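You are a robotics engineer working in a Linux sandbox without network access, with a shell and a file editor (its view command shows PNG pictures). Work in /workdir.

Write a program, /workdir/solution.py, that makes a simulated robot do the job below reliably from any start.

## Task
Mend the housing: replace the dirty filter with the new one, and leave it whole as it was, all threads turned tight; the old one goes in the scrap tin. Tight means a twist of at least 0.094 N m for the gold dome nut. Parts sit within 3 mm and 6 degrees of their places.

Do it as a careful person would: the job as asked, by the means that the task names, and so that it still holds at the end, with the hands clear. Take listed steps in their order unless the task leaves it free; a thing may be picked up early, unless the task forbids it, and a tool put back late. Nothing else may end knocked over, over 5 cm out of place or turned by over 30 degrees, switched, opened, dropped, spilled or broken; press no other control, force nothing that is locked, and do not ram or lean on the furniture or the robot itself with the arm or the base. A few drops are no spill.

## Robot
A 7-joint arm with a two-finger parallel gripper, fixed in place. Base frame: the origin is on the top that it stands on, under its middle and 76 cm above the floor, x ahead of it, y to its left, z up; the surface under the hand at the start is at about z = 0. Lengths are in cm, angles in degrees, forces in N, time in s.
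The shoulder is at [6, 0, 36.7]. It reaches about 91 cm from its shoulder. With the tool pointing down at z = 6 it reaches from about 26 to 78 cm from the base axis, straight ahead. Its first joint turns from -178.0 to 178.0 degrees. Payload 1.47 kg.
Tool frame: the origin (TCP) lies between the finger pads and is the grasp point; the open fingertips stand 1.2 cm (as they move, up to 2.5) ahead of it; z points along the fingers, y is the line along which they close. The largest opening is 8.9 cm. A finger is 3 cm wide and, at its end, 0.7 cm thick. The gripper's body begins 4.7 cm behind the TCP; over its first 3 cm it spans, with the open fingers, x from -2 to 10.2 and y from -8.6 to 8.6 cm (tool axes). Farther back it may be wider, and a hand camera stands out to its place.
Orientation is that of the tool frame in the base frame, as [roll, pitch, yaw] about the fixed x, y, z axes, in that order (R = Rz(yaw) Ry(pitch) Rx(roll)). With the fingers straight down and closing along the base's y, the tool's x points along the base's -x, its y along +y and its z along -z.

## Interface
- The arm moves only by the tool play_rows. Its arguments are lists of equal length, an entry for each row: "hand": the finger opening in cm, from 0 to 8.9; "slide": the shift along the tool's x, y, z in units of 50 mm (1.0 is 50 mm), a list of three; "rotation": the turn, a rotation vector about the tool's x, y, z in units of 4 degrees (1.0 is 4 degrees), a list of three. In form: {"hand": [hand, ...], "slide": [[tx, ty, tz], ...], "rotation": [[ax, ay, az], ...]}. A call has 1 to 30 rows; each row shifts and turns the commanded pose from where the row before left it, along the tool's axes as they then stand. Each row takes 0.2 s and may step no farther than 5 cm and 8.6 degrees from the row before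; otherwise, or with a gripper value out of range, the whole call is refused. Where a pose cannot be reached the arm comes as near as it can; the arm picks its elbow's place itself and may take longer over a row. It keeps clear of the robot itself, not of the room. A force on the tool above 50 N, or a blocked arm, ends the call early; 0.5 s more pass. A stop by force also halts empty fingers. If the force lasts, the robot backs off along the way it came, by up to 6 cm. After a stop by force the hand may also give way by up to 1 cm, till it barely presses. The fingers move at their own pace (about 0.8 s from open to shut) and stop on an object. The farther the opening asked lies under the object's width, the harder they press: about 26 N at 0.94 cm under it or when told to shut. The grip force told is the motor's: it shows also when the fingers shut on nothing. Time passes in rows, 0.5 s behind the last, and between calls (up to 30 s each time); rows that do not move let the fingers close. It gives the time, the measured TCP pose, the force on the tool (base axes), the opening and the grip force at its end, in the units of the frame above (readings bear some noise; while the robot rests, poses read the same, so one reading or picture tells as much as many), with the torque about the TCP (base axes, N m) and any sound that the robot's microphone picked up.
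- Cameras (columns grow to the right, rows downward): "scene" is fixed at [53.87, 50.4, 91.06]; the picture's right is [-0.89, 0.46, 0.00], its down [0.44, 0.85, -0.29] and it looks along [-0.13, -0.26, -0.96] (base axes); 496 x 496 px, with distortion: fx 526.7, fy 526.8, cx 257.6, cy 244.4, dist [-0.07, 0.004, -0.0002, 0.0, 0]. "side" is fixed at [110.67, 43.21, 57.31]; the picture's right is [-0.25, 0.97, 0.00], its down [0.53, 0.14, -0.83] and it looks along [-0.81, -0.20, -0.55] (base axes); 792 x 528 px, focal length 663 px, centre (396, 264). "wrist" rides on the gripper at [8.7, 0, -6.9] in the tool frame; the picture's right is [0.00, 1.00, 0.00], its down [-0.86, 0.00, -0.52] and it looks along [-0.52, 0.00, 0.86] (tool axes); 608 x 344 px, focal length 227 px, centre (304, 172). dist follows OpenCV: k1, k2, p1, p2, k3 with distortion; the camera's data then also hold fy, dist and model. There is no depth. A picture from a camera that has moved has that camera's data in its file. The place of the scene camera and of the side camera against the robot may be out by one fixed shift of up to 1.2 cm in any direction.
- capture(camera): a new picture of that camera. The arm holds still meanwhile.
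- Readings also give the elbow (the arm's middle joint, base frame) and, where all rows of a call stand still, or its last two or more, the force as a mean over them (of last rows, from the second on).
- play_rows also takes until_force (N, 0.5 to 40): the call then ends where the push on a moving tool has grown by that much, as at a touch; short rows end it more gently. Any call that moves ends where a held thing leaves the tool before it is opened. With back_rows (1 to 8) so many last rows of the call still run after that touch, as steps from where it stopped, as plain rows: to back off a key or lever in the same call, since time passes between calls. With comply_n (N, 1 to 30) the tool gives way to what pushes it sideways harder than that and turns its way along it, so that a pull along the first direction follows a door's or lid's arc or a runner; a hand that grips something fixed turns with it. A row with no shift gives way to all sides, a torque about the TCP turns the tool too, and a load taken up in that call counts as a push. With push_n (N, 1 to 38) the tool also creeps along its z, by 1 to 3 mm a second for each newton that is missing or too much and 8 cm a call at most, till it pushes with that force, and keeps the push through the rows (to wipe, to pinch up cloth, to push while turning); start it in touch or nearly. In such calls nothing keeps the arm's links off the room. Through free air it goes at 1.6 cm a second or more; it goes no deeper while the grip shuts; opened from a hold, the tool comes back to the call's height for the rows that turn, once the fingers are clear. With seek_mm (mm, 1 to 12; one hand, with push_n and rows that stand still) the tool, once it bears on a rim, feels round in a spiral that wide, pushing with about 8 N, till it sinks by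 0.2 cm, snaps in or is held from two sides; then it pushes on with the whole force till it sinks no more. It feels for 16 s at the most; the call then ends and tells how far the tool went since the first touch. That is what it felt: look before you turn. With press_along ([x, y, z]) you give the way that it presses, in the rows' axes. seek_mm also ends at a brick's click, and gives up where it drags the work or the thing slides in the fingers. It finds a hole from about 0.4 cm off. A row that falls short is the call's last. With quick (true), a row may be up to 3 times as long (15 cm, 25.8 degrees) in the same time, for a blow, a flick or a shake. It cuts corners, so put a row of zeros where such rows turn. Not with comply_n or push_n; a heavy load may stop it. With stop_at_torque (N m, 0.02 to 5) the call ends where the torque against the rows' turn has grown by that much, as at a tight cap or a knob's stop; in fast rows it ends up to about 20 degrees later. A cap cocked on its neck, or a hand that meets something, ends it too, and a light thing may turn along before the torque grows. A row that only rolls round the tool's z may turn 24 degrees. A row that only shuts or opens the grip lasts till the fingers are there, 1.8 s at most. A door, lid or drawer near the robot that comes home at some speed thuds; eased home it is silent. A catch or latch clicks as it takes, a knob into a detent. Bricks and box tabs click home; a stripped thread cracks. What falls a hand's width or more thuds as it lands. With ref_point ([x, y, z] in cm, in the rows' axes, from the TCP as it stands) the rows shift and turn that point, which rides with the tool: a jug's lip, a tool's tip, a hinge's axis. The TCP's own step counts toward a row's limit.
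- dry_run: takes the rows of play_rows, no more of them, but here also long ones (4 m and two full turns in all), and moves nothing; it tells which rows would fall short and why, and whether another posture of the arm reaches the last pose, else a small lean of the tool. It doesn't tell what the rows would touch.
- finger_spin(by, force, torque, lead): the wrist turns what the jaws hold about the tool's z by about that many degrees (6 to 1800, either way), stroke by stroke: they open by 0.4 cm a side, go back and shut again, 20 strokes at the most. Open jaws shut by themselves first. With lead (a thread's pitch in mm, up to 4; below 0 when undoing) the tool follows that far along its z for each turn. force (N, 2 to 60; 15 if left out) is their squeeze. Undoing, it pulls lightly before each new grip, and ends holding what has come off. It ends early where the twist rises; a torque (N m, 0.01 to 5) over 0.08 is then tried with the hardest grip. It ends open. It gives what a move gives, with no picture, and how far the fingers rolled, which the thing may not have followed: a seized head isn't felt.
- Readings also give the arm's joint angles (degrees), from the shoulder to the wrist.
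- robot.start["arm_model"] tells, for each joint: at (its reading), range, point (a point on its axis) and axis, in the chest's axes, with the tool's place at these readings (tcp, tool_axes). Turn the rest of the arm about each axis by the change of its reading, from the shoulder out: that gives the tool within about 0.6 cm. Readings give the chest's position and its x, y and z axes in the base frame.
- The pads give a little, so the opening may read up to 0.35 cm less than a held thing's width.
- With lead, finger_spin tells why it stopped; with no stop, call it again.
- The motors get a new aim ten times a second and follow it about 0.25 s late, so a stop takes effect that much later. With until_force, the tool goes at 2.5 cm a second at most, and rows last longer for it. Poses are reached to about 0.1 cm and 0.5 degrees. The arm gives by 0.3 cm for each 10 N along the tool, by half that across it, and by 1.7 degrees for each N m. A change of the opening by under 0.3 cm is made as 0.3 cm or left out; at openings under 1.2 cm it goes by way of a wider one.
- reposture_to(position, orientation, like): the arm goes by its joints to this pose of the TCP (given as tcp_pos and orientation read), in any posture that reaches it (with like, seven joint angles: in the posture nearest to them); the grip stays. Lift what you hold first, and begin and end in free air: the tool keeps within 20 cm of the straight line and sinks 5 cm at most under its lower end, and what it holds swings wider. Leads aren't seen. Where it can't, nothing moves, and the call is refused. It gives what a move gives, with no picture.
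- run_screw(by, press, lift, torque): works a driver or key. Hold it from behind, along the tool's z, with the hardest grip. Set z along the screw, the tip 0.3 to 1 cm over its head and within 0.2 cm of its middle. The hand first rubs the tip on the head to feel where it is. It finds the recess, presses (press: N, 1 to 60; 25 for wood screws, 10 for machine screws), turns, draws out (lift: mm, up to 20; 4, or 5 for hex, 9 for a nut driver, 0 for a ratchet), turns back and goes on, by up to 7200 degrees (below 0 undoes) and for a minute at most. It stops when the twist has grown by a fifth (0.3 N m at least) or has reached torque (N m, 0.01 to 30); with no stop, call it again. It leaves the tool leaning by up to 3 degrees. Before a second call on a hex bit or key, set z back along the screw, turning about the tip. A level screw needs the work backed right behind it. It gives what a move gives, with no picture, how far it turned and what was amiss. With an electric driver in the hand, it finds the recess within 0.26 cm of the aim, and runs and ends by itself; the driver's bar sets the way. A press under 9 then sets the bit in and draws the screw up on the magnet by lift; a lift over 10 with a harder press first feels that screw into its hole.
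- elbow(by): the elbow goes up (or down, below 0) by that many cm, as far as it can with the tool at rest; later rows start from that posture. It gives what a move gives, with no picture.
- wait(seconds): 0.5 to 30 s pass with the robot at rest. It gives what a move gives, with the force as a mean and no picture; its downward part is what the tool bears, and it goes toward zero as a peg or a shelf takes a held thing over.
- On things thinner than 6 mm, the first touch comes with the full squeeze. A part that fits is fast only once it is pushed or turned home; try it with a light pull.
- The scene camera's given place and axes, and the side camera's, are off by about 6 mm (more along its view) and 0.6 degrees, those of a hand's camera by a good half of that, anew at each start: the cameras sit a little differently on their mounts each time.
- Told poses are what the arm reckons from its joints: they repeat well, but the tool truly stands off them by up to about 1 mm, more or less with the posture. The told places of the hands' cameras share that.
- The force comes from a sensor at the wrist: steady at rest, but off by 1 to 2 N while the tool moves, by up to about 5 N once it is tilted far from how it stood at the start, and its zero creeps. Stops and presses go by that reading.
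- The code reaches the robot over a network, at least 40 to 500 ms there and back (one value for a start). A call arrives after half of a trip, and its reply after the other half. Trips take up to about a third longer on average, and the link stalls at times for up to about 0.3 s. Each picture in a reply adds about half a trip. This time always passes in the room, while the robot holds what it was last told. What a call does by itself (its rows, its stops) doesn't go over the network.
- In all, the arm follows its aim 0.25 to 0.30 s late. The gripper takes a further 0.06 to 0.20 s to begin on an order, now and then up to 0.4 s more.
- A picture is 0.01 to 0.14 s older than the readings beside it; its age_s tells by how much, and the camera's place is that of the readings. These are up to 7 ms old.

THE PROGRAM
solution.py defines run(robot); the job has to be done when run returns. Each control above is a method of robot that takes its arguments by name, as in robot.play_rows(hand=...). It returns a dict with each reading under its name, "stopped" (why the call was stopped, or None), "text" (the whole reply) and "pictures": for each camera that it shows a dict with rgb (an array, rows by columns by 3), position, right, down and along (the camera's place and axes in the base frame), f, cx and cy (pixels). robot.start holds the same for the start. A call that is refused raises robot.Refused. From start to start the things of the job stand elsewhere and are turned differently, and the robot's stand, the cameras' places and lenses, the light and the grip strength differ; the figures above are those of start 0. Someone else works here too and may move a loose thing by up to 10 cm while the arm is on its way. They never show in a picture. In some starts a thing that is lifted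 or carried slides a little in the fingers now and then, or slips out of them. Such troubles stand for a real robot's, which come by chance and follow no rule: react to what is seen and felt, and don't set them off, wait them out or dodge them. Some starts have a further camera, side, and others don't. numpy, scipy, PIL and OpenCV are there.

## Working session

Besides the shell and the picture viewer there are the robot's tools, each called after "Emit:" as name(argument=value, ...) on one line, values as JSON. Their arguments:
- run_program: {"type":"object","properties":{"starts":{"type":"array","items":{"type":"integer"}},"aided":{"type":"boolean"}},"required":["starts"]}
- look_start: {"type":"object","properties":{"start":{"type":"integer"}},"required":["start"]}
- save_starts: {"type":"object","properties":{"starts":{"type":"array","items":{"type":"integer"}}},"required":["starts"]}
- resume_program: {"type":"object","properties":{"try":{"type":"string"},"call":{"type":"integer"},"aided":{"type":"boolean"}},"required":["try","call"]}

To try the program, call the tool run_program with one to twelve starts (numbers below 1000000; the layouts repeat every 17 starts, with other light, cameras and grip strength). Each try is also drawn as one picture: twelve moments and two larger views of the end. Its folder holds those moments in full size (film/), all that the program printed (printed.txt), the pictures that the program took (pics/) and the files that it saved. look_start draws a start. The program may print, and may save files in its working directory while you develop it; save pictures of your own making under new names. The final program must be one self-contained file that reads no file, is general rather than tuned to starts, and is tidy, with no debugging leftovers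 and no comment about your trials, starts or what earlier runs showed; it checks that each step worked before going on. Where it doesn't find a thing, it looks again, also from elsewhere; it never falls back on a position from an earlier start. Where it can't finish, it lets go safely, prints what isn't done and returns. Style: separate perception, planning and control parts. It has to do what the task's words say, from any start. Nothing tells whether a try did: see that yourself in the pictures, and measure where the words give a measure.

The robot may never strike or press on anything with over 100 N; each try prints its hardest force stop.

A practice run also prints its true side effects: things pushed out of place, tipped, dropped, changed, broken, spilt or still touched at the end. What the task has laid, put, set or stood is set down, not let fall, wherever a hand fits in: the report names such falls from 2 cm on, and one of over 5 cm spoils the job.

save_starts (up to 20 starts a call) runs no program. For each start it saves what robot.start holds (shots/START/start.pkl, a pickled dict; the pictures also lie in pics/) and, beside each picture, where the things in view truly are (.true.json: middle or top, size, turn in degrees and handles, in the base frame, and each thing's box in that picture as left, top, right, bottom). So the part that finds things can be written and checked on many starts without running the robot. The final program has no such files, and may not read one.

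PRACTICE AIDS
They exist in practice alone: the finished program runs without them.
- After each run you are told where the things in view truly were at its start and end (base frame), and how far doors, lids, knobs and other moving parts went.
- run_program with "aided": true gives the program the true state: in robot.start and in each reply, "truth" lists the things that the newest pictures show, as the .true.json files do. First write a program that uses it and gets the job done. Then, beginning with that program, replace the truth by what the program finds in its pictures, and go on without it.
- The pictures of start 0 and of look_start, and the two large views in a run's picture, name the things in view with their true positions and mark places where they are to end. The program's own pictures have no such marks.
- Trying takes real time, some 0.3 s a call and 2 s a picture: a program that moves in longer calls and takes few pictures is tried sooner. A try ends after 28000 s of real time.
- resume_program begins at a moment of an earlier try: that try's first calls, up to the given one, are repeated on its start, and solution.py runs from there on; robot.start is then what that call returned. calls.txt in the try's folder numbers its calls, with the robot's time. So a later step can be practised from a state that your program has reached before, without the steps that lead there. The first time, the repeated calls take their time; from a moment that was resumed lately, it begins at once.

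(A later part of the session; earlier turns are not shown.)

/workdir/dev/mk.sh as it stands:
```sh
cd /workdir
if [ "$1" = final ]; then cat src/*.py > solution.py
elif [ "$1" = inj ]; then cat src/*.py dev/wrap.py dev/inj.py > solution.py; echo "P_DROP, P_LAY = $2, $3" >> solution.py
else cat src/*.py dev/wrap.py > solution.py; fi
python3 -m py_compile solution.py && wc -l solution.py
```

```bash
cd /workdir && cat src/2_plan.py src/3_arm.py
```

```text
# ======================================================================================
# Planning
# ======================================================================================

SHOULDER = np.array([6.0, 0.0, 36.7])
WRIST_BACK, WRIST_ASIDE = 24.7, 7.6      # the wrist joint stands behind and beside the TCP
ARM_LENGTH = 62.5          # from the shoulder to the wrist joint, with the elbow still bent
HALF_STROKE = 120          # of the last joint, either side of its middle
FINGER_REACH = 2.55
TIPPING_PITCH = 60         # lifts a lying part past its balance, so that it settles upright


class Trouble(Exception):
    """A step did not work and cannot be put right."""


@dataclass(eq=False)
class Part:
    """A loose thing of the job. Off the housing, `pose` is where it was last seen or put."""
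    shape: Shape
    seat: Pose             # its place on the housing, in the cover's frame
    mounted: bool = True
    pose: Pose = None
    rise: float = 0.0      # of a nut on its stud, over its seat
    twist: float = 0.0     # that a nut has been tightened with


def new_part(shape, foot, x=0.0, mounted=True):
    return Part(shape, Pose(np.array([x, 0, foot + shape.height / 2])), mounted)


@dataclass
class Workplace:
    """What is known of the bench."""
    parts: list
    cover: Pose = None
    board: Slab = None
    mat: Slab = None
    tin: Slab = None

    def level(self, z):
        return self.cover.p[2] + z

    def seat(self, part):
        return self.cover @ part.seat

    def pose_of(self, part):
        return self.seat(part).shifted(part.rise * UP) if part.mounted else part.pose

    def cylinders(self, leave_out):
        """The cover and the parts as upright cylinders (middle of the top, radius)."""
        things = list(zip(self.cover(COVER_BULK[:, :3]), COVER_BULK[:, 3]))
        for part in self.parts:
            pose = self.pose_of(part)
            if part is not leave_out and pose is not None:
                top = pose(part.shape.corners)[:, 2].max()
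                things += [(at_height(pose([x, 0, 0]), top), radius * (1.5 if pose.tilt > 20 else 1))
                           for x, radius in part.shape.footprint]
        return things

    def ground(self, points, margin=0.0, leave_out=None):
        """The height of the tallest thing within `margin` of each point."""
        # The leaflet leans on its stand behind the board; the robot has its own stand.
        behind = -self.board.pose.inverse()(points)[..., 1] - self.board.half[1] + margin
        in_tin = self.tin.inset(points)
        layers = [(behind > 2, self.level(BENCH_Z) + (behind - 2) / 0.59),
                  (apart(points, np.zeros(2)) < 19 + margin, 12.0),
                  (self.board.inset(points) > -margin, self.level(BOARD_Z)),
                  (self.mat.inset(points) > -margin, self.level(MAT_Z)),
                  (in_tin > 0, self.level(TIN_FLOOR_Z)),
                  (np.abs(in_tin - 0.2) < margin + 0.2, self.level(TIN_RIM_Z))]
        layers += [(apart(points, top) < radius + margin, top[2])
                   for top, radius in self.cylinders(leave_out)]
        height = np.full(points.shape[:-1], self.level(BENCH_Z))
        for covered, top in layers:
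            height = np.where(covered, np.maximum(height, top), height)
        return height


def bearing(point):
    """The heading at which the last joint stands in its middle."""
    return azimuth(point - SHOULDER)


def outward(point):
    return turn("z", bearing(point))[:, 0]


def overreach(tool):
    """How much farther out the tool is than the arm reaches at ease."""
    wrist = tool([0, 0, -WRIST_BACK])
    span = np.sqrt(max(0.0, ARM_LENGTH ** 2 - (wrist[2] - SHOULDER[2]) ** 2))
    return max(0.0, apart(wrist, SHOULDER) - WRIST_ASIDE - span)


def drawn_in(tool):
    """The tool's pose, shifted toward the robot till it is within reach."""
    return tool.shifted(-overreach(tool) * outward(tool.p))


def leaned(tool, pivot):
    """The tool's pose, tilted outward about a point till it is within reach."""
    angle = min(overreach(tool) / WRIST_BACK, 0.45)
    R = Rotation.from_rotvec(angle * np.cross(outward(tool.p), UP)).as_matrix()
    return Pose(pivot + R @ (tool.p - pivot), R @ tool.R)


def hand_boxes(opening):
    """The hand in the tool frame: (least x, most x, half width, most z, least z)."""
    half = opening / 2
    return [(-1.1, 1.1, half + 0.8, FINGER_REACH - 0.1, 0.5), (-1.5, 1.5, half + 2.4, 0.0, -2.0),
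            (-2.0, 2.0, half + 4.2, -2.0, -4.7), (-2.2, 10.5, 8.6, -4.7, -8.0),
            (-5.0, 12.0, 8.6, -8.0, -12.0), (-5.5, 5.5, 5.5, -12.0, -30.0)]


def hand_points(opening):
    """Points all over the hand, in the tool frame."""
    points = []
    for x0, x1, half, front, back in hand_boxes(opening):
        axes = [np.linspace(a, b, int(abs(b - a) / 1.6) + 2) for a, b in ((x0, x1), (-half, half))]
        points.append(np.stack(np.meshgrid(*axes, [front, back]), -1).reshape(-1, 3))
    return np.vstack(points)


def hand_cost(place, tool, opening, part):
    """Low where the hand is clear of things and the arm is at ease."""
    points = tool(hand_points(opening))
    touching, close = (max(0.0, np.max(place.ground(points, margin, part) - points[:, 2]))
                       for margin in (0.4, 1.5))
    twisted = abs(wrap(heading_of(tool.R) - bearing(tool.p)))
    cramped = max(0.0, 27 - apart(tool.p, SHOULDER))
    return (60 * touching + 4 * close + 0.02 * twisted + 0.6 * max(0.0, twisted - HALF_STROKE)
            + 2 * cramped + 5 * overreach(tool))


def grasps(shape, pose):
    """The tool's poses for taking a part; the first has the camera toward its x or its top end."""
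    if pose.tilt < 45:
        tools = [Pose(pose([0, 0, shape.hang]), pose.R @ hand_axes(spin))
                 for spin in np.arange(0, 360, shape.period or 15)]
    else:
        along = azimuth(pose.R[:, 2])
        tools = [Pose(pose.p + shape.side_hang * UP, hand_axes(along + flip)) for flip in (0, 180)]
    return [leaned(tool, pose.p) for tool in tools]


def plan_grasp(place, part):
    options = grasps(part.shape, place.pose_of(part))
    if part.mounted:
        return options[0]
    costs = [hand_cost(place, tool, part.shape.opening, part) for tool in options]
    if len(options) == 2:
        costs[1] += 15      # the cap keeps its way round, and a lying part can be stood up at once
    return options[int(np.argmin(costs))]


def plan_parking(place, part, held, source, pitch=0.0, reserved=()):
    """The tool's pose for setting a held part down on the bare board, near `source`."""
    shape, board = part.shape, place.board
    things = place.cylinders(part) + list(reserved)
    spots = board.pose(level_grid(np.zeros(3), 26, 1.3).reshape(-1, 3))
    best_cost, best = np.inf, None
    for spot in sorted(spots[board.inset(spots) > 3.2], key=lambda s: apart(s, source)):
        if apart(spot, source) > best_cost:
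            break
        for heading in board.pose.yaw + np.arange(0, 360, 15 if pitch else 30):
            R = hand_axes(heading, pitch)
            pose = Pose(np.zeros(3), R @ held.R)
            pose = pose.shifted(spot - pose(shape.corners)[:, 2].min() * UP)
            if any(min(board.inset(c) - 0.6, -place.mat.inset(c), -place.tin.inset(c) - 1,
                       min(apart(c, top) - radius for top, radius in things) - 1.2) < r + 0.5
                   for c, r in [(pose([x, 0, 0]), r) for x, r in shape.footprint]):
                continue
            tool = Pose(pose.p - R @ held.p, R)
            cost = apart(spot, source) + hand_cost(place, tool, shape.opening, part)
            if pitch:
                cost += 2 * max(0.0, 30 - apart(tool([0, 0, -25]), SHOULDER))
            if cost < best_cost:
                best_cost, best = cost, tool
    if best is None:
        raise Trouble(f"there is no room on the board for the {shape.name}")
    return best


def plan_route(place, part, held, start, end):
    """TCP points that carry a part from over `start` to over `end`, as low as things allow.

    A part that slips out of the fingers comes to least harm from low over a level top, so the
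    route goes round tall things, and rather on the leaflet's side than along the bench's edge.
    """
    shape, step = part.shape, 0.25
    corners = held(shape.corners)
    discs = [(apart(corners, np.zeros(2)).max(), corners[:, 2].max())]
    discs += [(np.hypot(max(-x0, x1), half), front) for x0, x1, half, front, _ in hand_boxes(shape.width)[:3]]
    grid = place.cover(level_grid(np.array([4.0, 0, 0]), 42, step))
    needed = np.max([place.ground(grid, radius + 0.6, part) + depth + 0.7 for radius, depth in discs], axis=0)
    needed = np.maximum(needed, place.level(STUD_TOP_Z + 1.3) - 4.7)
    fall = needed - corners[:, 2].max() - place.level(BOARD_Z)
    edgeward = np.clip(place.board.pose.inverse()(grid)[..., 1] / 5 + 1.2, 0.6, 2.5)
    risk = 1 + edgeward * np.maximum(fall - 1.5, 0) + 3 * np.clip(1.5 - place.board.inset(grid), 0, 3)

    def look_up(table, points):
        cells = (place.cover.inverse()(points)[..., :2] - [4, 0]) / step + len(table) // 2
        cells = np.clip(np.rint(cells).astype(int), 0, len(table) - 1)
        return table[cells[..., 1], cells[..., 0]]

    nodes = place.cover(level_grid(np.zeros(3), 36, 3.0).reshape(-1, 3))
    nodes = np.vstack([start, end, nodes[place.board.inset(nodes) > 0]])
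    lengths = apart(nodes[:, None], nodes[None])
    first, second = np.nonzero((lengths < 13) | (np.arange(len(nodes)) < 2)[:, None])
    shares = np.linspace(0.02, 0.98, 25)[None, :, None]
    samples = nodes[first, None] * (1 - shares) + nodes[second, None] * shares
    costs = np.zeros_like(lengths)
    costs[first, second] = lengths[first, second] * look_up(risk, samples).mean(1) + 1.0
    toward_end = dijkstra(costs, directed=False, indices=1, return_predecessors=True)[1]

    points, node = [nodes[0]], 0
    while node != 1:
        onward = toward_end[node]
        points += list(np.linspace(nodes[node], nodes[onward], int(lengths[node, onward] / 0.4) + 2)[1:])
        node = onward
    points = np.array(points)
    run = np.r_[0, np.cumsum(apart(points[1:], points[:-1]))]
    points[:, 2] = np.max(look_up(needed, points)[None] - 2.5 * np.abs(run[:, None] - run[None]), axis=1)
    return points


def plan_scrapping(place, shape, held):
    """The tool's pose for setting a held part down in the tin."""
    R, spot = hand_axes(place.cover.yaw), at_height(place.tin.pose.p, place.level(TIN_FLOOR_Z))
    spot -= min(overreach(Pose(spot + 6 * UP, R)), 1.5) * outward(spot)
    R = leaned(Pose(spot + 6 * UP, R), spot).R
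    lowest = (held(shape.corners) @ R.T)[:, 2].min()
    return Pose(spot - at_height(R @ held.p, lowest), R)


def plan_insertion(shape, held, goal, heading):
    """The tool's pose that brings a part, `held` in the tool frame, upright to `goal`."""
    if shape is CAP:
        heading += wrap(goal.yaw - azimuth(hand_axes(heading) @ held.R[:, 0]), 180)
    R = hand_axes(heading)
    return Pose(goal.p - R @ held.p, R)


# ======================================================================================
# Control: the arm
# ======================================================================================

class Lost(Exception):
    """A part is not in the hand or where it was expected; the step can be begun again."""


class Arm:
    """Moves the tool and keeps track of its commanded pose, `aim`."""

    def __init__(self, robot):
        self.robot = robot
        self.reading = robot.start
        self.opening = min(8.9, robot.start["width"])
        self.load = None            # the shape between the fingers
        self.aim = self.tool

    # ---- Readings

    @property
    def tool(self):
        return Pose(np.array(self.reading["tcp_pos"], float), turn("xyz", self.reading["orientation"]))

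    @property
    def width(self):
        return self.reading["width"]

    @property
    def push(self):
        """The upward force on the tool."""
        return self.reading["wrist_force"][2]

    @property
    def heading(self):
        """The hand's heading, counted the way that the last joint is wound."""
        wound = bearing(self.aim.p) - self.reading["joint angles"][6]
        return wound + wrap(heading_of(self.aim.R) - wound)

    @property
    def twist(self):
        """The torque against a clockwise turn."""
        return self.reading["ft_torque"][2]

    def lasting_twist(self):
        """The mean of that torque now and after a short rest."""
        now = self.twist
        self.reading = self.robot.wait(seconds=0.5)
        return (now + self.twist) / 2

    # ---- Moves

    def play(self, rows, **stops):
        """Play (opening, slide, rotation) rows; True if they were not played to the end."""
        for first in range(0, len(rows), 30):
            hand, slide, rotation = zip(*rows[first:first + 30])
            self.reading = self.robot.play_rows(
                hand=[float(h) for h in hand],
                slide=(np.array(slide, float) / 5).tolist(),
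                rotation=(np.array(rotation, float) / 4).tolist(), **stops)
            if self.reading["stopped"] or "out of reach" in self.reading["text"]:
                return True
        return False

    def follow(self, points, R, step=3.0, touch=None):
        """Go along a line of points while turning to R; True if `touch` stopped the move."""
        start, end = self.aim, Pose(np.array(points[-1], float), R)
        line = np.vstack([start.p, points])
        run = np.r_[0, np.cumsum(np.linalg.norm(np.diff(line, axis=0), axis=1) + 1e-9)]
        headings = np.array([self.heading, bearing(end.p) + wrap(heading_of(R) - bearing(end.p))])
        leans = np.array([Rotation.from_matrix(hand_axes(h).T @ pose.R).as_rotvec(degrees=True)
                          for h, pose in zip(headings, (start, end))])
        swing = abs(headings[1] - headings[0]) + np.linalg.norm(leans[1] - leans[0])
        count = int(np.ceil(max(run[-1] / step, swing / (4.0 if self.load else 7.5))))
        rows, pose = [], start
        for share in np.arange(1, count + 1) / count:
            mix = np.array([1 - share, share])
            onward = Pose(np.array([np.interp(share * run[-1], run, column) for column in line.T]),
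                          hand_axes(mix @ headings) @ Rotation.from_rotvec(mix @ leans, degrees=True).as_matrix())
            row = pose.inverse() @ onward
            rows.append((self.opening, row.p, Rotation.from_matrix(row.R).as_rotvec(degrees=True)))
            pose = onward
        stopped = self.play(rows, **({"until_force": touch} if touch else {}))
        touched = stopped and touch is not None and "force" in (self.reading["stopped"] or "")
        if touched:
            along = (end.p - start.p) / run[-1]
            self.aim = Pose(start.p + along * ((self.tool.p - start.p) @ along), R)
        elif stopped or np.linalg.norm(self.tool.p - end.p) > 1.0:
            self.aim = self.tool
            self.check_load()
            raise Lost(f"the arm fell short ({self.reading['stopped'] or 'out of reach'})")
        else:
            self.aim = end
        self.check_load()
        return touched

    def move(self, pose, step=3.0, touch=None):
        return self.follow([pose.p], pose.R, step, touch)

    def move_z(self, z, step=3.0, touch=None):
        return self.move(Pose(at_height(self.aim.p, z), self.aim.R), step, touch)

    def rise(self, z, step=3.0):
        if z > self.aim.p[2] + 0.1:
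            self.move(drawn_in(Pose(at_height(self.aim.p, z), self.aim.R)), step)

    def travel(self, pose):
        """Go up to the pose's height if need be, across, and down to it."""
        self.rise(pose.p[2])
        self.move(drawn_in(Pose(at_height(pose.p, self.aim.p[2]), pose.R)))
        if np.linalg.norm(self.aim.p - pose.p) > 0.1:
            self.move(pose)

    def settle(self, pose, step=3.0):
        """Go to a pose in free air and correct what the arm misses it by."""
        self.move(pose, step)
        for _ in range(2):
            miss = self.tool.p - pose.p
            turned = np.degrees(Rotation.from_matrix(pose.R.T @ self.tool.R).magnitude())
            if np.linalg.norm(miss) < 0.11 and turned < 0.8:
                return
            self.aim = Pose(self.aim.p + 0.6 * miss, self.tool.R if turned > 0.8 else pose.R)
            self.follow([pose.p + 0.4 * UP, pose.p], pose.R, 0.4)

    def roll(self, angle, step=24.0, **stops):
        """Turn about the tool's axis, anticlockwise from above; True if it was stopped."""
        count = int(np.ceil(abs(angle) / step - 1e-6))
        if count == 0:
            return False
        stopped = self.play([(self.opening, (0, 0, 0), (0, 0, -angle / count))] * count, **stops)
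        self.aim = self.tool if stopped else Pose(self.aim.p, self.aim.R @ turn("z", -angle))
        self.check_load()
        return stopped

    def feel_in(self):
        """Feel round, pressing lightly, till the held part that bears on a rim sinks in."""
        self.play([(self.opening, (0, 0, 0), (0, 0, 0))] * 2, push_n=8, seek_mm=3.5)
        self.aim = self.tool
        self.check_load()

    # ---- Fingers

    def set_fingers(self, opening):
        self.opening, self.load = opening, None
        self.play([(opening, (0, 0, 0), (0, 0, 0))] * 2)

    def grip(self, shape):
        """Close the fingers hard on a part."""
        self.set_fingers(max(0.0, shape.width - 1.3))
        if not -0.35 < self.width - shape.width < 0.35:
            raise Lost(f"the fingers did not close on the {shape.name}")
        self.load = shape

    def check_load(self):
        if self.load and (self.width < self.load.width - 0.5 or self.reading["grasp_force"] < 3):
            shape, self.load = self.load, None
            raise Lost(f"the {shape.name} slipped out of the fingers")

    # ---- Posture

    def square_up(self):
        """Bring the arm back into one upright plane if its elbow has strayed from it."""
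        angles, aim = self.reading["joint angles"], self.aim
        middle = bearing(aim.p) - self.heading
        if abs(angles[2]) < 50 and abs(angles[6] - middle) < 20:
            return
        model, chest = self.robot.start["arm_model"], np.array(self.reading["chest position"])

        def misses(angles):
            tool = Pose(np.array(model["tcp"], float), np.array(model["tool_axes"], float).T)
            for axis, point, angle, told in reversed(list(zip(model["axis"], model["point"], angles, model["at"]))):
                R = Rotation.from_rotvec(np.array(axis) * (angle - told), degrees=True).as_matrix()
                tool = Pose(point - R @ point, R) @ tool
            return np.r_[tool.p + chest - aim.p, 0.1 * angles[2],
                         20 * Rotation.from_matrix(tool.R.T @ aim.R).as_rotvec()]

        like = least_squares(misses, [bearing(aim.p), 0, 0, 140, 0, 35, middle]).x
        try:
            self.reading = self.robot.reposture_to(
                position=aim.p.tolist(), like=like.tolist(),
                orientation=Rotation.from_matrix(aim.R).as_euler("xyz", degrees=True).tolist())
        except self.robot.Refused:
            return      # the arm can work on as it stands
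        self.aim = self.tool
```

```bash
cd /workdir && sed -n 1,300p src/4_job.py
```

```text
# ======================================================================================
# Control: looking round
# ======================================================================================

OVERVIEW_Z = 36.0
SURE_SUPPORT = 0.33        # edge support at which a part is taken as seen
CLEAR_Z = 11.0             # in the cover's frame: empty fingers pass over everything

# (x, y, z in the cover's frame, heading, pitch) of the views that calibrate the hand camera.
BENCH_VIEW = (-1, 2, 23, 90, 0)
CALIBRATION_VIEWS = [BENCH_VIEW, (4, 2, 12.5, 90, 20), (4, 4, 12.5, 90, -18),
                     (4, 0, 12.5, 0, -18), (2, 0, 10.5, 0, 0), (3, 0, 12.5, -90, 0)]


class Eyes:
    """Takes the hand camera where it is needed and keeps the workplace up to date."""

    def __init__(self, robot, arm, place):
        self.robot, self.arm, self.place = robot, arm, place
        self.mount, self.gains = np.zeros(6), np.ones(3)

    def look(self):
        return View(self.robot.capture(camera="wrist")["pictures"]["wrist"], self.mount, self.gains)

    def station(self, x, y, z, heading, pitch):
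        return self.place.cover @ Pose(np.array([x, y, z], float), hand_axes(heading, pitch))

    def look_at(self, point, heading, height):
        """A view from `height` over `point`, with the point a little ahead of the fingers."""
        tcp = point + turn("z", heading) @ [0.35 * height - 6.3, 0, height]
        tcp[2] = max(tcp[2], self.place.level(CLEAR_Z))
        if self.place.tin:
            tcp[2] = max(tcp[2], self.place.ground(tcp, 13) - 3)
        self.arm.travel(drawn_in(Pose(tcp, hand_axes(heading))))
        return self.look()

    def survey(self):
        """Find the cover, calibrate the hand camera on it, and map the bench.

        Returns two views of the whole bench.
        """
        arm, place = self.arm, self.place
        for _ in range(3):
            views = [self.find_cover()]
            for station in CALIBRATION_VIEWS:
                arm.move(self.station(*station))
                views.append(self.look())
            result = calibrate(views, place.cover)
            if result:
                break
        else:
            raise Trouble("the hand camera could not be calibrated")
        self.mount, place.cover = result
        self.gains = colour_gains(views[0], place.cover)
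        self.feel_cap_top()
        views = [View(view.picture, self.mount, self.gains) for view in views[:2]]
        place.board = self.look_for("board", find_board, views)
        place.tin = self.look_for("scrap tin", find_tin, views)
        place.mat = Slab(place.cover @ Pose(MAT_MIDDLE), MAT_HALF)
        return views

    def find_cover(self):
        """Find the cover in the fixed cameras, or else by looking round; returns a view from above."""
        arm, bench = self.arm, np.array([45.0, 0.0, -BENCH_Z])
        shots = self.robot.capture(camera="scene") if self.place.cover else self.robot.start
        hints = [search_cover(View(picture), bench, 50) for picture in shots["pictures"].values()]
        stations = [(pose([6, 2, 0]), pose.yaw + 90)
                    for score, pose in sorted(hints, key=lambda hint: -hint[0]) if score > 0.3]
        stations += [(np.array([45.0, y, 0]), heading) for heading in (0, 90) for y in (0, 25, -25)]
        for point, heading in stations:
            arm.travel(Pose(at_height(point, OVERVIEW_Z), hand_axes(heading)))
            arm.square_up()
            view = self.look()
            score, cover = search_cover(view, at_height(point, bench[2]), 30)
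            if score > 0.5:
                self.place.cover = cover
                if apart(cover([6, 2, 0]), point) < 6:
                    return view
                arm.travel(self.station(6, 2, OVERVIEW_Z - cover.p[2], 90, 0))
                return self.look()
        raise Trouble("the housing is nowhere to be seen")

    def feel_cap_top(self):
        """Touch the cap with shut fingers, which settles all heights."""
        arm, place = self.arm, self.place
        over = self.station(0, 0, CAP_TOP_Z + 5, 90, 0)
        expected = place.level(CAP_TOP_Z) + 2.47
        arm.travel(over)
        arm.set_fingers(0.0)
        arm.move_z(expected + 0.6)
        if not arm.move_z(expected - 0.7, step=0.1, touch=3):
            raise Trouble("the cap is not where the pictures show it")
        error = 0.8 * (arm.tool.p[2] - expected)
        place.cover.p[2] += error
        self.mount[:3] -= error * np.array([0, -0.52, 0.86])      # the tool's z in the camera's axes
        arm.move(over)
        arm.set_fingers(8.9)

    def update_cover(self):
        """Follow the cover, which lies loose, in a new view; returns the view."""
        view = self.look()
        cover = track_cover(view, self.place.cover, 1.0)
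        if cover is None:
            raise Lost("the cover is not where it was")
        self.place.cover = cover
        return view

    def look_for(self, name, finder, views):
        """What the finder makes out in one of the views, or else from other places."""
        cover = self.place.cover
        others = (self.look_at(cover([x, 2, 0]), cover.yaw + heading, 32)
                  for x, heading in ((4, 90), (22, 90), (22, 0), (-12, 90)))
        for view in chain(views, others):
            if found := finder(view, cover):
                return found
        raise Trouble(f"the {name} is not to be seen")

    def check_bench(self):
        """See from above that everything is still where it was, and find what is not."""
        place = self.place
        self.arm.travel(self.station(*BENCH_VIEW))
        self.arm.square_up()
        view = self.look()
        cover = track_cover(view, place.cover, 1.0)
        if cover is None:
            score, cover = search_cover(view, place.cover.p, 25)
            cover = track_cover(view, cover, 0.6) if score > 0.4 else None
        if cover is None:
            raise Trouble("the cover is no longer to be seen")
        place.cover = cover
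        tin = self.look_for("scrap tin", find_tin, [view])
        if apart(tin.pose.p, place.tin.pose.p) > 1.5:
            place.tin = tin
        for part in place.parts:
            if not part.mounted and part.pose:
                try:
                    self.see(part.shape, part.pose, view)
                except Lost:
                    self.find(part, part.pose.p)

    def see(self, shape, pose, view):
        """The exact pose of a part that rests about at `pose`."""
        twist = 8 if pose.tilt > 20 else {"nut": 15, "cap": 4}.get(shape.name, 0)
        support, pose = fit_part(shape, [view], pose, (0.3, 0.3, 0), (0, 0, twist))
        if support < (0.2 if shape is CAP and apart(pose.p, self.place.cover.p) < 9 else SURE_SUPPORT):
            raise Lost(f"the {shape.name} is not where it was")
        return pose

    def find(self, part, near):
        """Search for a part, first close to `near`, then all over the bench and from elsewhere."""
        place, yaw = self.place, self.place.cover.yaw
        part.mounted, part.pose = False, None
        self.arm.rise(place.level(CLEAR_Z))
        self.arm.set_fingers(8.9)

        def close_look(point):
            point = at_height(point, place.cover.p[2])
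            views = [self.look_at(point, yaw + heading, 15) for heading in (90, 0)]
            return self.identify(part, views, point, 13)

        if close_look(near):
            return
        for x, headings in ((4, (90, 0)), (-14, (45, -45)), (22, (135, 45))):
            centre = place.cover([x, 0, 0])
            views = [self.look_at(centre, yaw + heading, 31) for heading in headings]
            if self.identify(part, views, centre, 32) and (part.mounted or close_look(part.pose.p)):
                return
        raise Trouble(f"the {part.shape.name} is nowhere to be seen")

    def identify(self, part, views, centre, half):
        """Note where the views show the part, and tell whether they do."""
        place, shape, seat = self.place, part.shape, self.place.seat(part)
        part.mounted, part.pose = False, None
        inside = next((p for p in place.parts if p.mounted and p.shape.period == 0), None)
        at_housing = all(view.shows(seat.p, 25) for view in views)
        guesses = []
        if at_housing and shape.period == 0 and inside is None:
            part.mounted = all(filter_in_bore(shape, view, seat) for view in views)
            if part.mounted:
                return True
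        elif at_housing and shape is NUT:
            guesses = [seat.shifted(rise * UP) for rise in (0, NUT_TRAVEL)]
        elif at_housing and shape is CAP and inside and not filter_in_bore(inside.shape, views[0], place.seat(inside)):
            guesses = [Pose(seat.p + up * UP, seat.R @ turn("y", lean))
                       for up, lean in ((0, 0), (1.2, 0), (2.4, 0), (1.2, 15), (1.2, -15))]
        least = 0.2 if shape is CAP and guesses else SURE_SUPPORT
        guesses += [guess for view in views[:2] for guess in search_part(shape, view, centre, half, place.ground)]
        others = [(place.pose_of(p).p, p.shape.width / 2) for p in place.parts
                  if p.shape.colour == shape.colour and place.pose_of(p) is not None]
        for support, pose in [fit_loose_part(shape, views, guess, place.ground) for guess in guesses]:
            if support > least and all(apart(pose.p, point) > radius + 0.4 for point, radius in others):
                least, part.pose = support, pose
        if shape is NUT and part.pose and part.pose.tilt < 30 and apart(part.pose.p, seat.p) < 0.4:
            part.mounted, part.rise = True, float(np.clip(part.pose.p[2] - seat.p[2], 0, NUT_TRAVEL))
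        return part.pose is not None

    def see_held(self, shape, held, view):
        """The pose in the tool frame of the part between the fingers, last known as `held`."""
        tool = self.arm.tool
        support, pose = fit_part(shape, [view], tool @ held, (0.2, 0, 0), (0, 0, 4 * (shape is CAP)), tool.R)
        seen = tool.inverse() @ pose
        if support < shape.held_support or abs(seen.p[0] - held.p[0]) > (0.2 if shape is NUT else 0.6):
            raise Lost(f"the {shape.name} has shifted in the fingers")
        return seen


# ======================================================================================
# Control: the job
# ======================================================================================

TIGHT = 0.094
AMPLE = 0.13               # a twist that leaves room for the sensor's noise
FIRM = 0.17                # the twist at which the turning ends
ATTEMPTS = 8
CARRY_STEP = 0.9           # cm in a row, with a part in the fingers


class Job:
    def __init__(self, robot):
        self.nuts = [new_part(NUT, NUT_SEAT_Z, x) for x in STUDS]
        self.cap = new_part(CAP, CAP_SEAT_Z)
        self.old = new_part(OLD_FILTER, BORE_FLOOR_Z)
        self.new = new_part(NEW_FILTER, BORE_FLOOR_Z, mounted=False)
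        self.place = Workplace([*self.nuts, self.cap, self.old, self.new])
        self.arm = Arm(robot)
        self.eyes = Eyes(robot, self.arm, self.place)
        self.held = None           # the pose of the part between the fingers, in the tool frame

    def steps(self):
        first, second = self.nuts
        return [("find the housing, the tin and the new filter", self.survey),
                ("take off the first nut", lambda: self.remove(first)),
                ("take off the second nut", lambda: self.remove(second)),
                ("take off the cap", lambda: self.remove(self.cap)),
                ("put the dirty filter in the tin", self.discard),
                ("put in the new filter", lambda: self.fit(self.new)),
                ("put on the cap", lambda: self.fit(self.cap)),
                ("screw on the second nut", lambda: self.fasten(second)),
                ("screw on the first nut", lambda: self.fasten(first)),
                ("see that the housing is whole and tight", self.inspect)]

    # ---- The steps, each with what has to hold after it

    def survey(self):
        views, cover = self.eyes.survey(), self.place.cover
        glimpsed = self.eyes.identify(self.new, views, cover([-4, 0, 0]), 30)
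        self.eyes.find(self.new, self.new.pose.p if glimpsed and self.new.pose else cover([-13, 0, 0]))

    def remove(self, part):
        self.transfer(part, self.park, lambda: not part.mounted and apart(part.pose.p, self.place.cover.p) > 7.5)

    def discard(self):
        old, place = self.old, self.place
        self.transfer(old, self.scrap, lambda: not old.mounted and place.tin.inset(old.pose.p) > 1.5
                      and old.pose.p[2] < place.level(TIN_FLOOR_Z) + 3)

    def fit(self, part):
        self.transfer(part, self.insert, lambda: part.mounted, upright=True)

    def fasten(self, nut):
        self.transfer(nut, self.screw_on, lambda: nut.mounted and nut.twist > 0, upright=True)

    def inspect(self):
        place, eyes = self.place, self.eyes
        eyes.check_bench()
        self.discard()
        view = eyes.look_at(place.cover.p, place.cover.yaw + 90, 15)
        for nut in self.nuts:
            if apart(eyes.see(NUT, place.seat(nut), view).p, place.seat(nut).p) > 0.4:
                raise Trouble("a nut is not down on the cap")
            if nut.twist < TIGHT:
                raise Trouble(f"the fingers could only give a nut {nut.twist:.3f} N m")

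    def transfer(self, part, deliver, done, upright=False):
        """Take a part and deliver it; if it is lost on the way, find it and begin again."""
        for _ in range(ATTEMPTS):
            if done():
                return
            try:
                self.eyes.check_bench()
                if part.mounted and part.shape is NUT:
                    self.unscrew(part)
                else:
                    self.take(part)
                if upright and (self.arm.aim @ self.held).tilt > 45:
                    self.stand_up(part)
                else:
                    deliver(part)
            except Lost as reason:
                print(f"Beginning again, as {reason}.")
                self.recover(part)
        if not done():
            raise Trouble(f"the {part.shape.name} is not in its place after {ATTEMPTS} attempts")

    def recover(self, part):
        """End with empty fingers, knowing where the part is."""
        arm, place = self.arm, self.place
        if arm.load and not part.mounted:
            with suppress(Lost):
```

```bash
cd /workdir && sed -n 300,580p src/4_job.py
```

```text
            with suppress(Lost):
                self.park(part)
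                return
        near = arm.aim.p if place.pose_of(part) is None else place.pose_of(part).p
        part.pose = None
        arm.set_fingers(part.shape.opening)
        arm.rise(place.level(CLEAR_Z), step=1.0)
        self.eyes.check_bench()
        if not part.mounted or part.shape is NUT:
            self.eyes.find(part, near)

    def back_off(self):
        """Set down whatever is held, where it is, and take the hand away."""
        arm = self.arm
        if arm.load:
            with suppress(Lost):
                arm.move_z(0.0, step=0.4, touch=3)
        with suppress(Lost):
            arm.set_fingers(min(8.9, arm.width + 1.6))
            arm.rise(25.0, step=1.5)

    # ---- Taking and putting

    def take(self, part):
        """Look at a part from close by and grip it."""
        arm, place, eyes, shape = self.arm, self.place, self.eyes, part.shape
        tool = plan_grasp(place, part)
        arm.set_fingers(shape.opening)
        arm.travel(Pose(at_height(tool.p, max(place.level(CLEAR_Z), tool.p[2] + 5)), tool.R))
        if part.mounted:
            eyes.update_cover()
        else:
            arm.move(tool @ Pose(-4 * UP))
            view = eyes.look()
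            part.pose = eyes.see(shape, part.pose, view)
            if shape is NEW_FILTER and part.pose.tilt > 45:
                part.pose = top_end_by_grommet(view, part.pose)
        pose = place.pose_of(part)
        self.reach_round(max(grasps(shape, pose), key=lambda option: np.trace(option.R.T @ tool.R)), shape)
        if shape is NUT and pose.tilt < 45:
            self.grip_flats()
        else:
            arm.grip(shape)
        self.held = arm.tool.inverse() @ pose
        self.held.p[1] = 0.0        # the fingers centre it
        if shape is not CAP and pose.tilt < 45:
            self.held.R = hand_axes(0)
        part.mounted, part.pose = False, None
        arm.move_z(arm.aim.p[2] + 0.8, step=0.3)

    def reach_round(self, tool, shape):
        arm = self.arm
        arm.settle(tool @ Pose(-2.5 * UP))
        if arm.move(tool, step=0.5, touch=4) and np.linalg.norm(arm.aim.p - tool.p) > 0.4:
            raise Lost(f"the fingers met something over the {shape.name}")

    def carry(self, part, tool):
        """Carry the held part, low and slowly, till it is over the tool's pose."""
        arm = self.arm
        route = plan_route(self.place, part, self.held, arm.aim.p, tool.p)
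        arm.rise(route[0, 2], CARRY_STEP)
        route[-1, 2] = max(route[-1, 2], tool.p[2] + 0.5)
        end = Pose(route[-1], hand_axes(heading_of(tool.R)))
        arm.follow(route, leaned(end, end.p).R, CARRY_STEP)

    def set_down(self, tool):
        """Lower the held part till it bears; returns how far over the tool's pose that is."""
        arm = self.arm
        arm.settle(Pose(at_height(tool.p, arm.aim.p[2]), tool.R), CARRY_STEP)
        if not arm.move_z(tool.p[2] - 1.5, step=0.25, touch=3):
            raise Lost(f"the {arm.load.name} found nothing to rest on")
        return arm.tool.p[2] - tool.p[2]

    def let_go(self, part):
        arm = self.arm
        part.pose = arm.tool @ self.held
        arm.set_fingers(part.shape.opening)
        arm.move(arm.aim @ Pose(-3 * UP), step=1.0)
        arm.rise(self.place.level(CLEAR_Z))

    def park(self, part):
        """Set the held part down on the board, leaving room for the cap."""
        place, arm, reserved = self.place, self.arm, []
        if self.cap.mounted:
            spot = plan_parking(place, self.cap, Pose(CAP.hang * UP, hand_axes(0)), place.cover.p)
            reserved = [(spot(point), 1.8) for point in ring(3.0, 0, 8)]
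        for _ in range(3):
            tool = plan_parking(place, part, self.held, arm.aim.p, reserved=reserved)
            self.carry(part, tool)
            if self.set_down(tool) < 1.0:
                break
            reserved.append((tool.p, 4.0))
            arm.rise(arm.aim.p[2] + 1.5, CARRY_STEP)
        self.let_go(part)
        part.pose = resting(part.shape, part.pose, place.level(BOARD_Z))

    def stand_up(self, part):
        """Raise the top end of a part that is held lying, and let it settle upright on the board."""
        arm = self.arm
        if self.held.R[0, 2] < 0:       # its top end is away from the camera: take it the other way
            self.park(part)
            return
        tool = plan_parking(self.place, part, self.held, arm.aim.p, TIPPING_PITCH)
        self.carry(part, tool.shifted(2.5 * UP))
        self.set_down(tool)
        self.let_go(part)
        arm.move(Pose(arm.aim.p + 5 * UP, hand_axes(arm.heading)))
        self.eyes.find(part, part.pose.p)

    def scrap(self, part):
        place, eyes = self.place, self.eyes
        tool = plan_scrapping(place, part.shape, self.held)
        self.carry(part, tool.shifted(2.8 * UP))
        tin = find_tin(eyes.look(), place.cover)
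        if tin is None or apart(tin.pose.p, place.tin.pose.p) > 1.5:
            raise Lost("the tin is not where it was")
        if self.set_down(tool) > 1.5:
            raise Lost("something is in the way over the tin")
        self.let_go(part)
        part.pose = resting(part.shape, part.pose, place.level(TIN_FLOOR_Z))
        part.pose = eyes.see(part.shape, part.pose, eyes.look())

    def line_up(self, part, rise):
        """Bring the held part over its seat and measure both; returns the seat."""
        place, shape = self.place, part.shape
        heading = place.cover.yaw + (90 if shape is NUT else 0)
        self.carry(part, plan_insertion(shape, self.held, place.seat(part).shifted(rise * UP), heading))
        self.held = self.eyes.see_held(shape, self.held, self.eyes.update_cover())
        return place.seat(part)

    def insert(self, part):
        """Lower the new filter into the bore, or the cap over the studs."""
        arm, shape = self.arm, part.shape
        for _ in range(2):
            seat = self.line_up(part, 2.8)
            tool = plan_insertion(shape, self.held, seat, arm.heading)
            if self.set_down(tool) > 0.3:
                arm.feel_in()
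            if arm.tool.p[2] < tool.p[2] + 0.6:
                self.let_go(part)
                part.mounted = True
                return
        raise Lost(f"the {shape.name} does not go home")

    # ---- The nuts

    def grip_flats(self):
        """Grip an upright nut; if it is met by its corners, grip it again half a side on."""
        arm = self.arm
        arm.grip(NUT)
        if arm.width > NUT.width + 0.15:
            arm.set_fingers(NUT.opening)
            arm.roll(-30 * np.sign(arm.heading - bearing(arm.aim.p)))
            arm.grip(NUT)

    def held_by_thread(self, slack):
        """Pull lightly on the gripped nut. `slack` is the upward force with free fingers."""
        arm, z = self.arm, self.arm.aim.p[2]
        for lift in (0.27, 0.42, 0.57, 0.72):
            arm.move_z(z + lift)
            if slack - arm.push > 2.0:
                arm.move_z(z + 0.05)
                return True
        return False

    def stroke(self, way):
        """The whole sides of the nut by which the hand can turn that way (1 undoes)."""
        return 60 * round((bearing(self.arm.aim.p) + way * HALF_STROKE - self.arm.heading) / 60)

    def swing_back(self, nut, way):
        """Let go of the nut on its stud and turn the hand that way, ready for the next stroke."""
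        arm = self.arm
        arm.set_fingers(NUT.opening)
        arm.roll(self.stroke(way))
        arm.move(Pose(self.place.pose_of(nut).p + NUT.hang * UP, hand_axes(arm.heading)))

    def unscrew(self, nut):
        """Turn a nut off its stud, stroke by stroke, and end holding it."""
        arm, place = self.arm, self.place
        arm.set_fingers(NUT.opening)
        arm.travel(self.eyes.station(nut.seat.p[0], 0, CLEAR_Z, 0, 0))
        view = self.eyes.update_cover()
        flats = self.eyes.see(NUT, place.pose_of(nut), view).yaw
        first = bearing(place.seat(nut).p) - HALF_STROKE
        self.reach_round(Pose(place.pose_of(nut).p + NUT.hang * UP, hand_axes(first + wrap(flats - first, 60))), NUT)
        for _ in range(20):
            slack = arm.push
            self.grip_flats()
            angle = self.stroke(1)
            arm.roll(angle)
            nut.rise = min(nut.rise + THREAD_PITCH * angle / 360, NUT_TRAVEL + 0.1)
            if not self.held_by_thread(slack):
                self.held = Pose(NUT.hang * UP, hand_axes(0))
                nut.mounted, nut.pose = False, None
                return
            self.swing_back(nut, -1)
        raise Trouble("the nut does not come off")

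    def screw_on(self, nut):
        """Start the held nut on its stud, run it down and tighten it."""
        arm, twists = self.arm, []
        self.start_thread(nut)
        nut.mounted, nut.rise = True, NUT_TRAVEL
        for count in range(20):
            nut.rise = max(nut.rise - 0.16, 0.08)
            self.swing_back(nut, 1)
            if count % 4 == 0:
                idle = arm.lasting_twist()
            self.grip_flats()
            if twist := self.run_down(idle):
                twists.append(twist)
                if twist > 1.1 * TIGHT or len(twists) == 3:
                    break
        if not twists:
            raise Trouble("the nut does not come to its seat")
        nut.rise, nut.twist = 0.0, max(twists)
        print(f"The nut is tightened with {nut.twist:.3f} N m.")
        arm.set_fingers(NUT.opening)
        arm.rise(self.place.level(CLEAR_Z))

    def start_thread(self, nut):
        arm = self.arm
        for _ in range(2):
            on_tip = self.line_up(nut, NUT_TRAVEL + 0.2).shifted(NUT_TRAVEL * UP)
            slack = arm.push
            if abs(self.set_down(plan_insertion(NUT, self.held, on_tip, bearing(on_tip.p) + HALF_STROKE))) < 0.6:
                arm.roll(-2 * HALF_STROKE, step=12)
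                if slack - arm.push > 2.5 or self.held_by_thread(slack):
                    return
        raise Lost("the nut does not catch the thread")

    def run_down(self, idle):
        """Turn the gripped nut on by a stroke; returns the twist if it has come tight, else 0."""
        arm = self.arm
        end = arm.heading + self.stroke(-1)
        while arm.heading > end + 1:
            if arm.roll(end - arm.heading, step=12, stop_at_torque=0.05) and (twist := self.tighten(idle)):
                return twist
        return 0.0

    def tighten(self, idle):
        """Turn on in small steps till the twist is firm or the nut's corners begin to part the
        fingers; returns the highest twist that lasted, or 0 if the nut still runs freely."""
        arm, twists, best = self.arm, [0.0, 0.0], 0.0
        for count in range(30):
            arm.roll(-2 if twists[-1] > TIGHT else -4)
            twists.append(arm.lasting_twist() - idle)
            best = max(best, np.mean(twists[-3:]))
            if best > FIRM or arm.width > NUT.width + 0.095 or (count > 3 and best < 0.04):
                break
        if best < 0.06:
            return 0.0
        for _ in range(3):      # what the fingers cannot give steadily, they give in short tugs
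            if best < AMPLE:
                tugs = []
                for _ in range(3):
                    arm.roll(7)
                    arm.roll(-7)
                    tugs.append(arm.lasting_twist() - idle)
                best = max(best, np.mean(tugs))
        return best


def run(robot):
    job = Job(robot)
    steps = job.steps()
    for index, (_, step) in enumerate(steps):
        try:
            step()
        except (Trouble, Lost, robot.Refused) as reason:
            job.back_off()
            print(f"Stopped, as {reason}. Not done: " + "; ".join(name for name, _ in steps[index:]) + ".")
            return
    print("Done: the new filter is in, the nuts are tight and the dirty filter is in the tin.")
```

```bash
cd /workdir && sh dev/mk.sh && cp -r src dev/src_026 && ls; ls runs 2>/dev/null | tail -3; cat dev/lib.py dev/lg.sh dev/ev.sh
```

```text
1555 solution.py
__pycache__
dev
pics
runs
shots
solution.py
src
start0
v
026_start144
026_start147
026_start149
import glob,pickle
for _f in sorted(glob.glob('/workdir/src/*.py')): exec(compile(open(_f).read(),_f,'exec'))
def load(d): return pickle.load(open(d+'/shots.pkl','rb'))
def tru(s,n): return [t for t in s['truth'] if n in t['name']]
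def draw(view,shape,pose,w=None,size=300,txt=''):
    P,_,o=visible_edges(shape,pose,view); uv=view.project(pose(P)); c=(uv.max(0)+uv.min(0))/2; w=w or (uv.max(0)-uv.min(0)).max()*0.7
    z=size/(2*w); M=np.array([[z,0,size/2-z*c[0]],[0,z,size/2-z*c[1]]])
    im=cv2.warpAffine(view.picture['rgb'][:,:,::-1],M,(size,size),flags=cv2.INTER_CUBIC)
    for (u,v),k in zip(uv@M[:,:2].T+M[:,2],o): cv2.circle(im,(int(round(u)),int(round(v))),1,(0,255,0) if k else (0,0,255),-1)
    cv2.putText(im,txt,(3,14),0,0.45,(255,0,255),1); return im
def sheet(ims,cols,fn='/workdir/v/a.png'):
    ims=list(ims)
    while len(ims)%cols: ims.append(np.zeros_like(ims[0]))
    cv2.imwrite(fn,np.vstack([np.hstack(ims[i:i+cols]) for i in range(0,len(ims),cols)]))
# usage: lg.sh run 'sed range' [width]
sed -n "$2" /workdir/runs/$1/log.txt | awk '{ if ($2!="PIC" && $1+0>0) $3=substr($3,length($3)-30); print }' | sed -E 's/\[-?1(79|80)\.[0-9], -?0\.[0-9], /[/; s/the commanded pose.*//; s/ \; cover.*//' | cut -c1-${3:-170}
# usage: ev.sh run [from] [to] [width]: pictures with truth, fits and stops only
grep -n "" /workdir/runs/$1/log.txt | sed -n "${2:-1},${3:-9999}p" | grep "PIC\|fit \|stopped\|out of reach" | sed -E 's/ ; cover.*//; s/; the commanded pose.*//; s/J \[[^]]*\]//; s/ from \[.*//; s/stopped in row/STOP/; s/: the force on the tool changed.*//; s/: the torque grew.*/ torque/; s/\[-?1(79|80)\.[0-9], -?0\.[0-9], /[/; s/(PIC [0-9]+|play) [^ ]*([^ ]{22}) /\1 \2 /' | cut -c1-${4:-190}
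```

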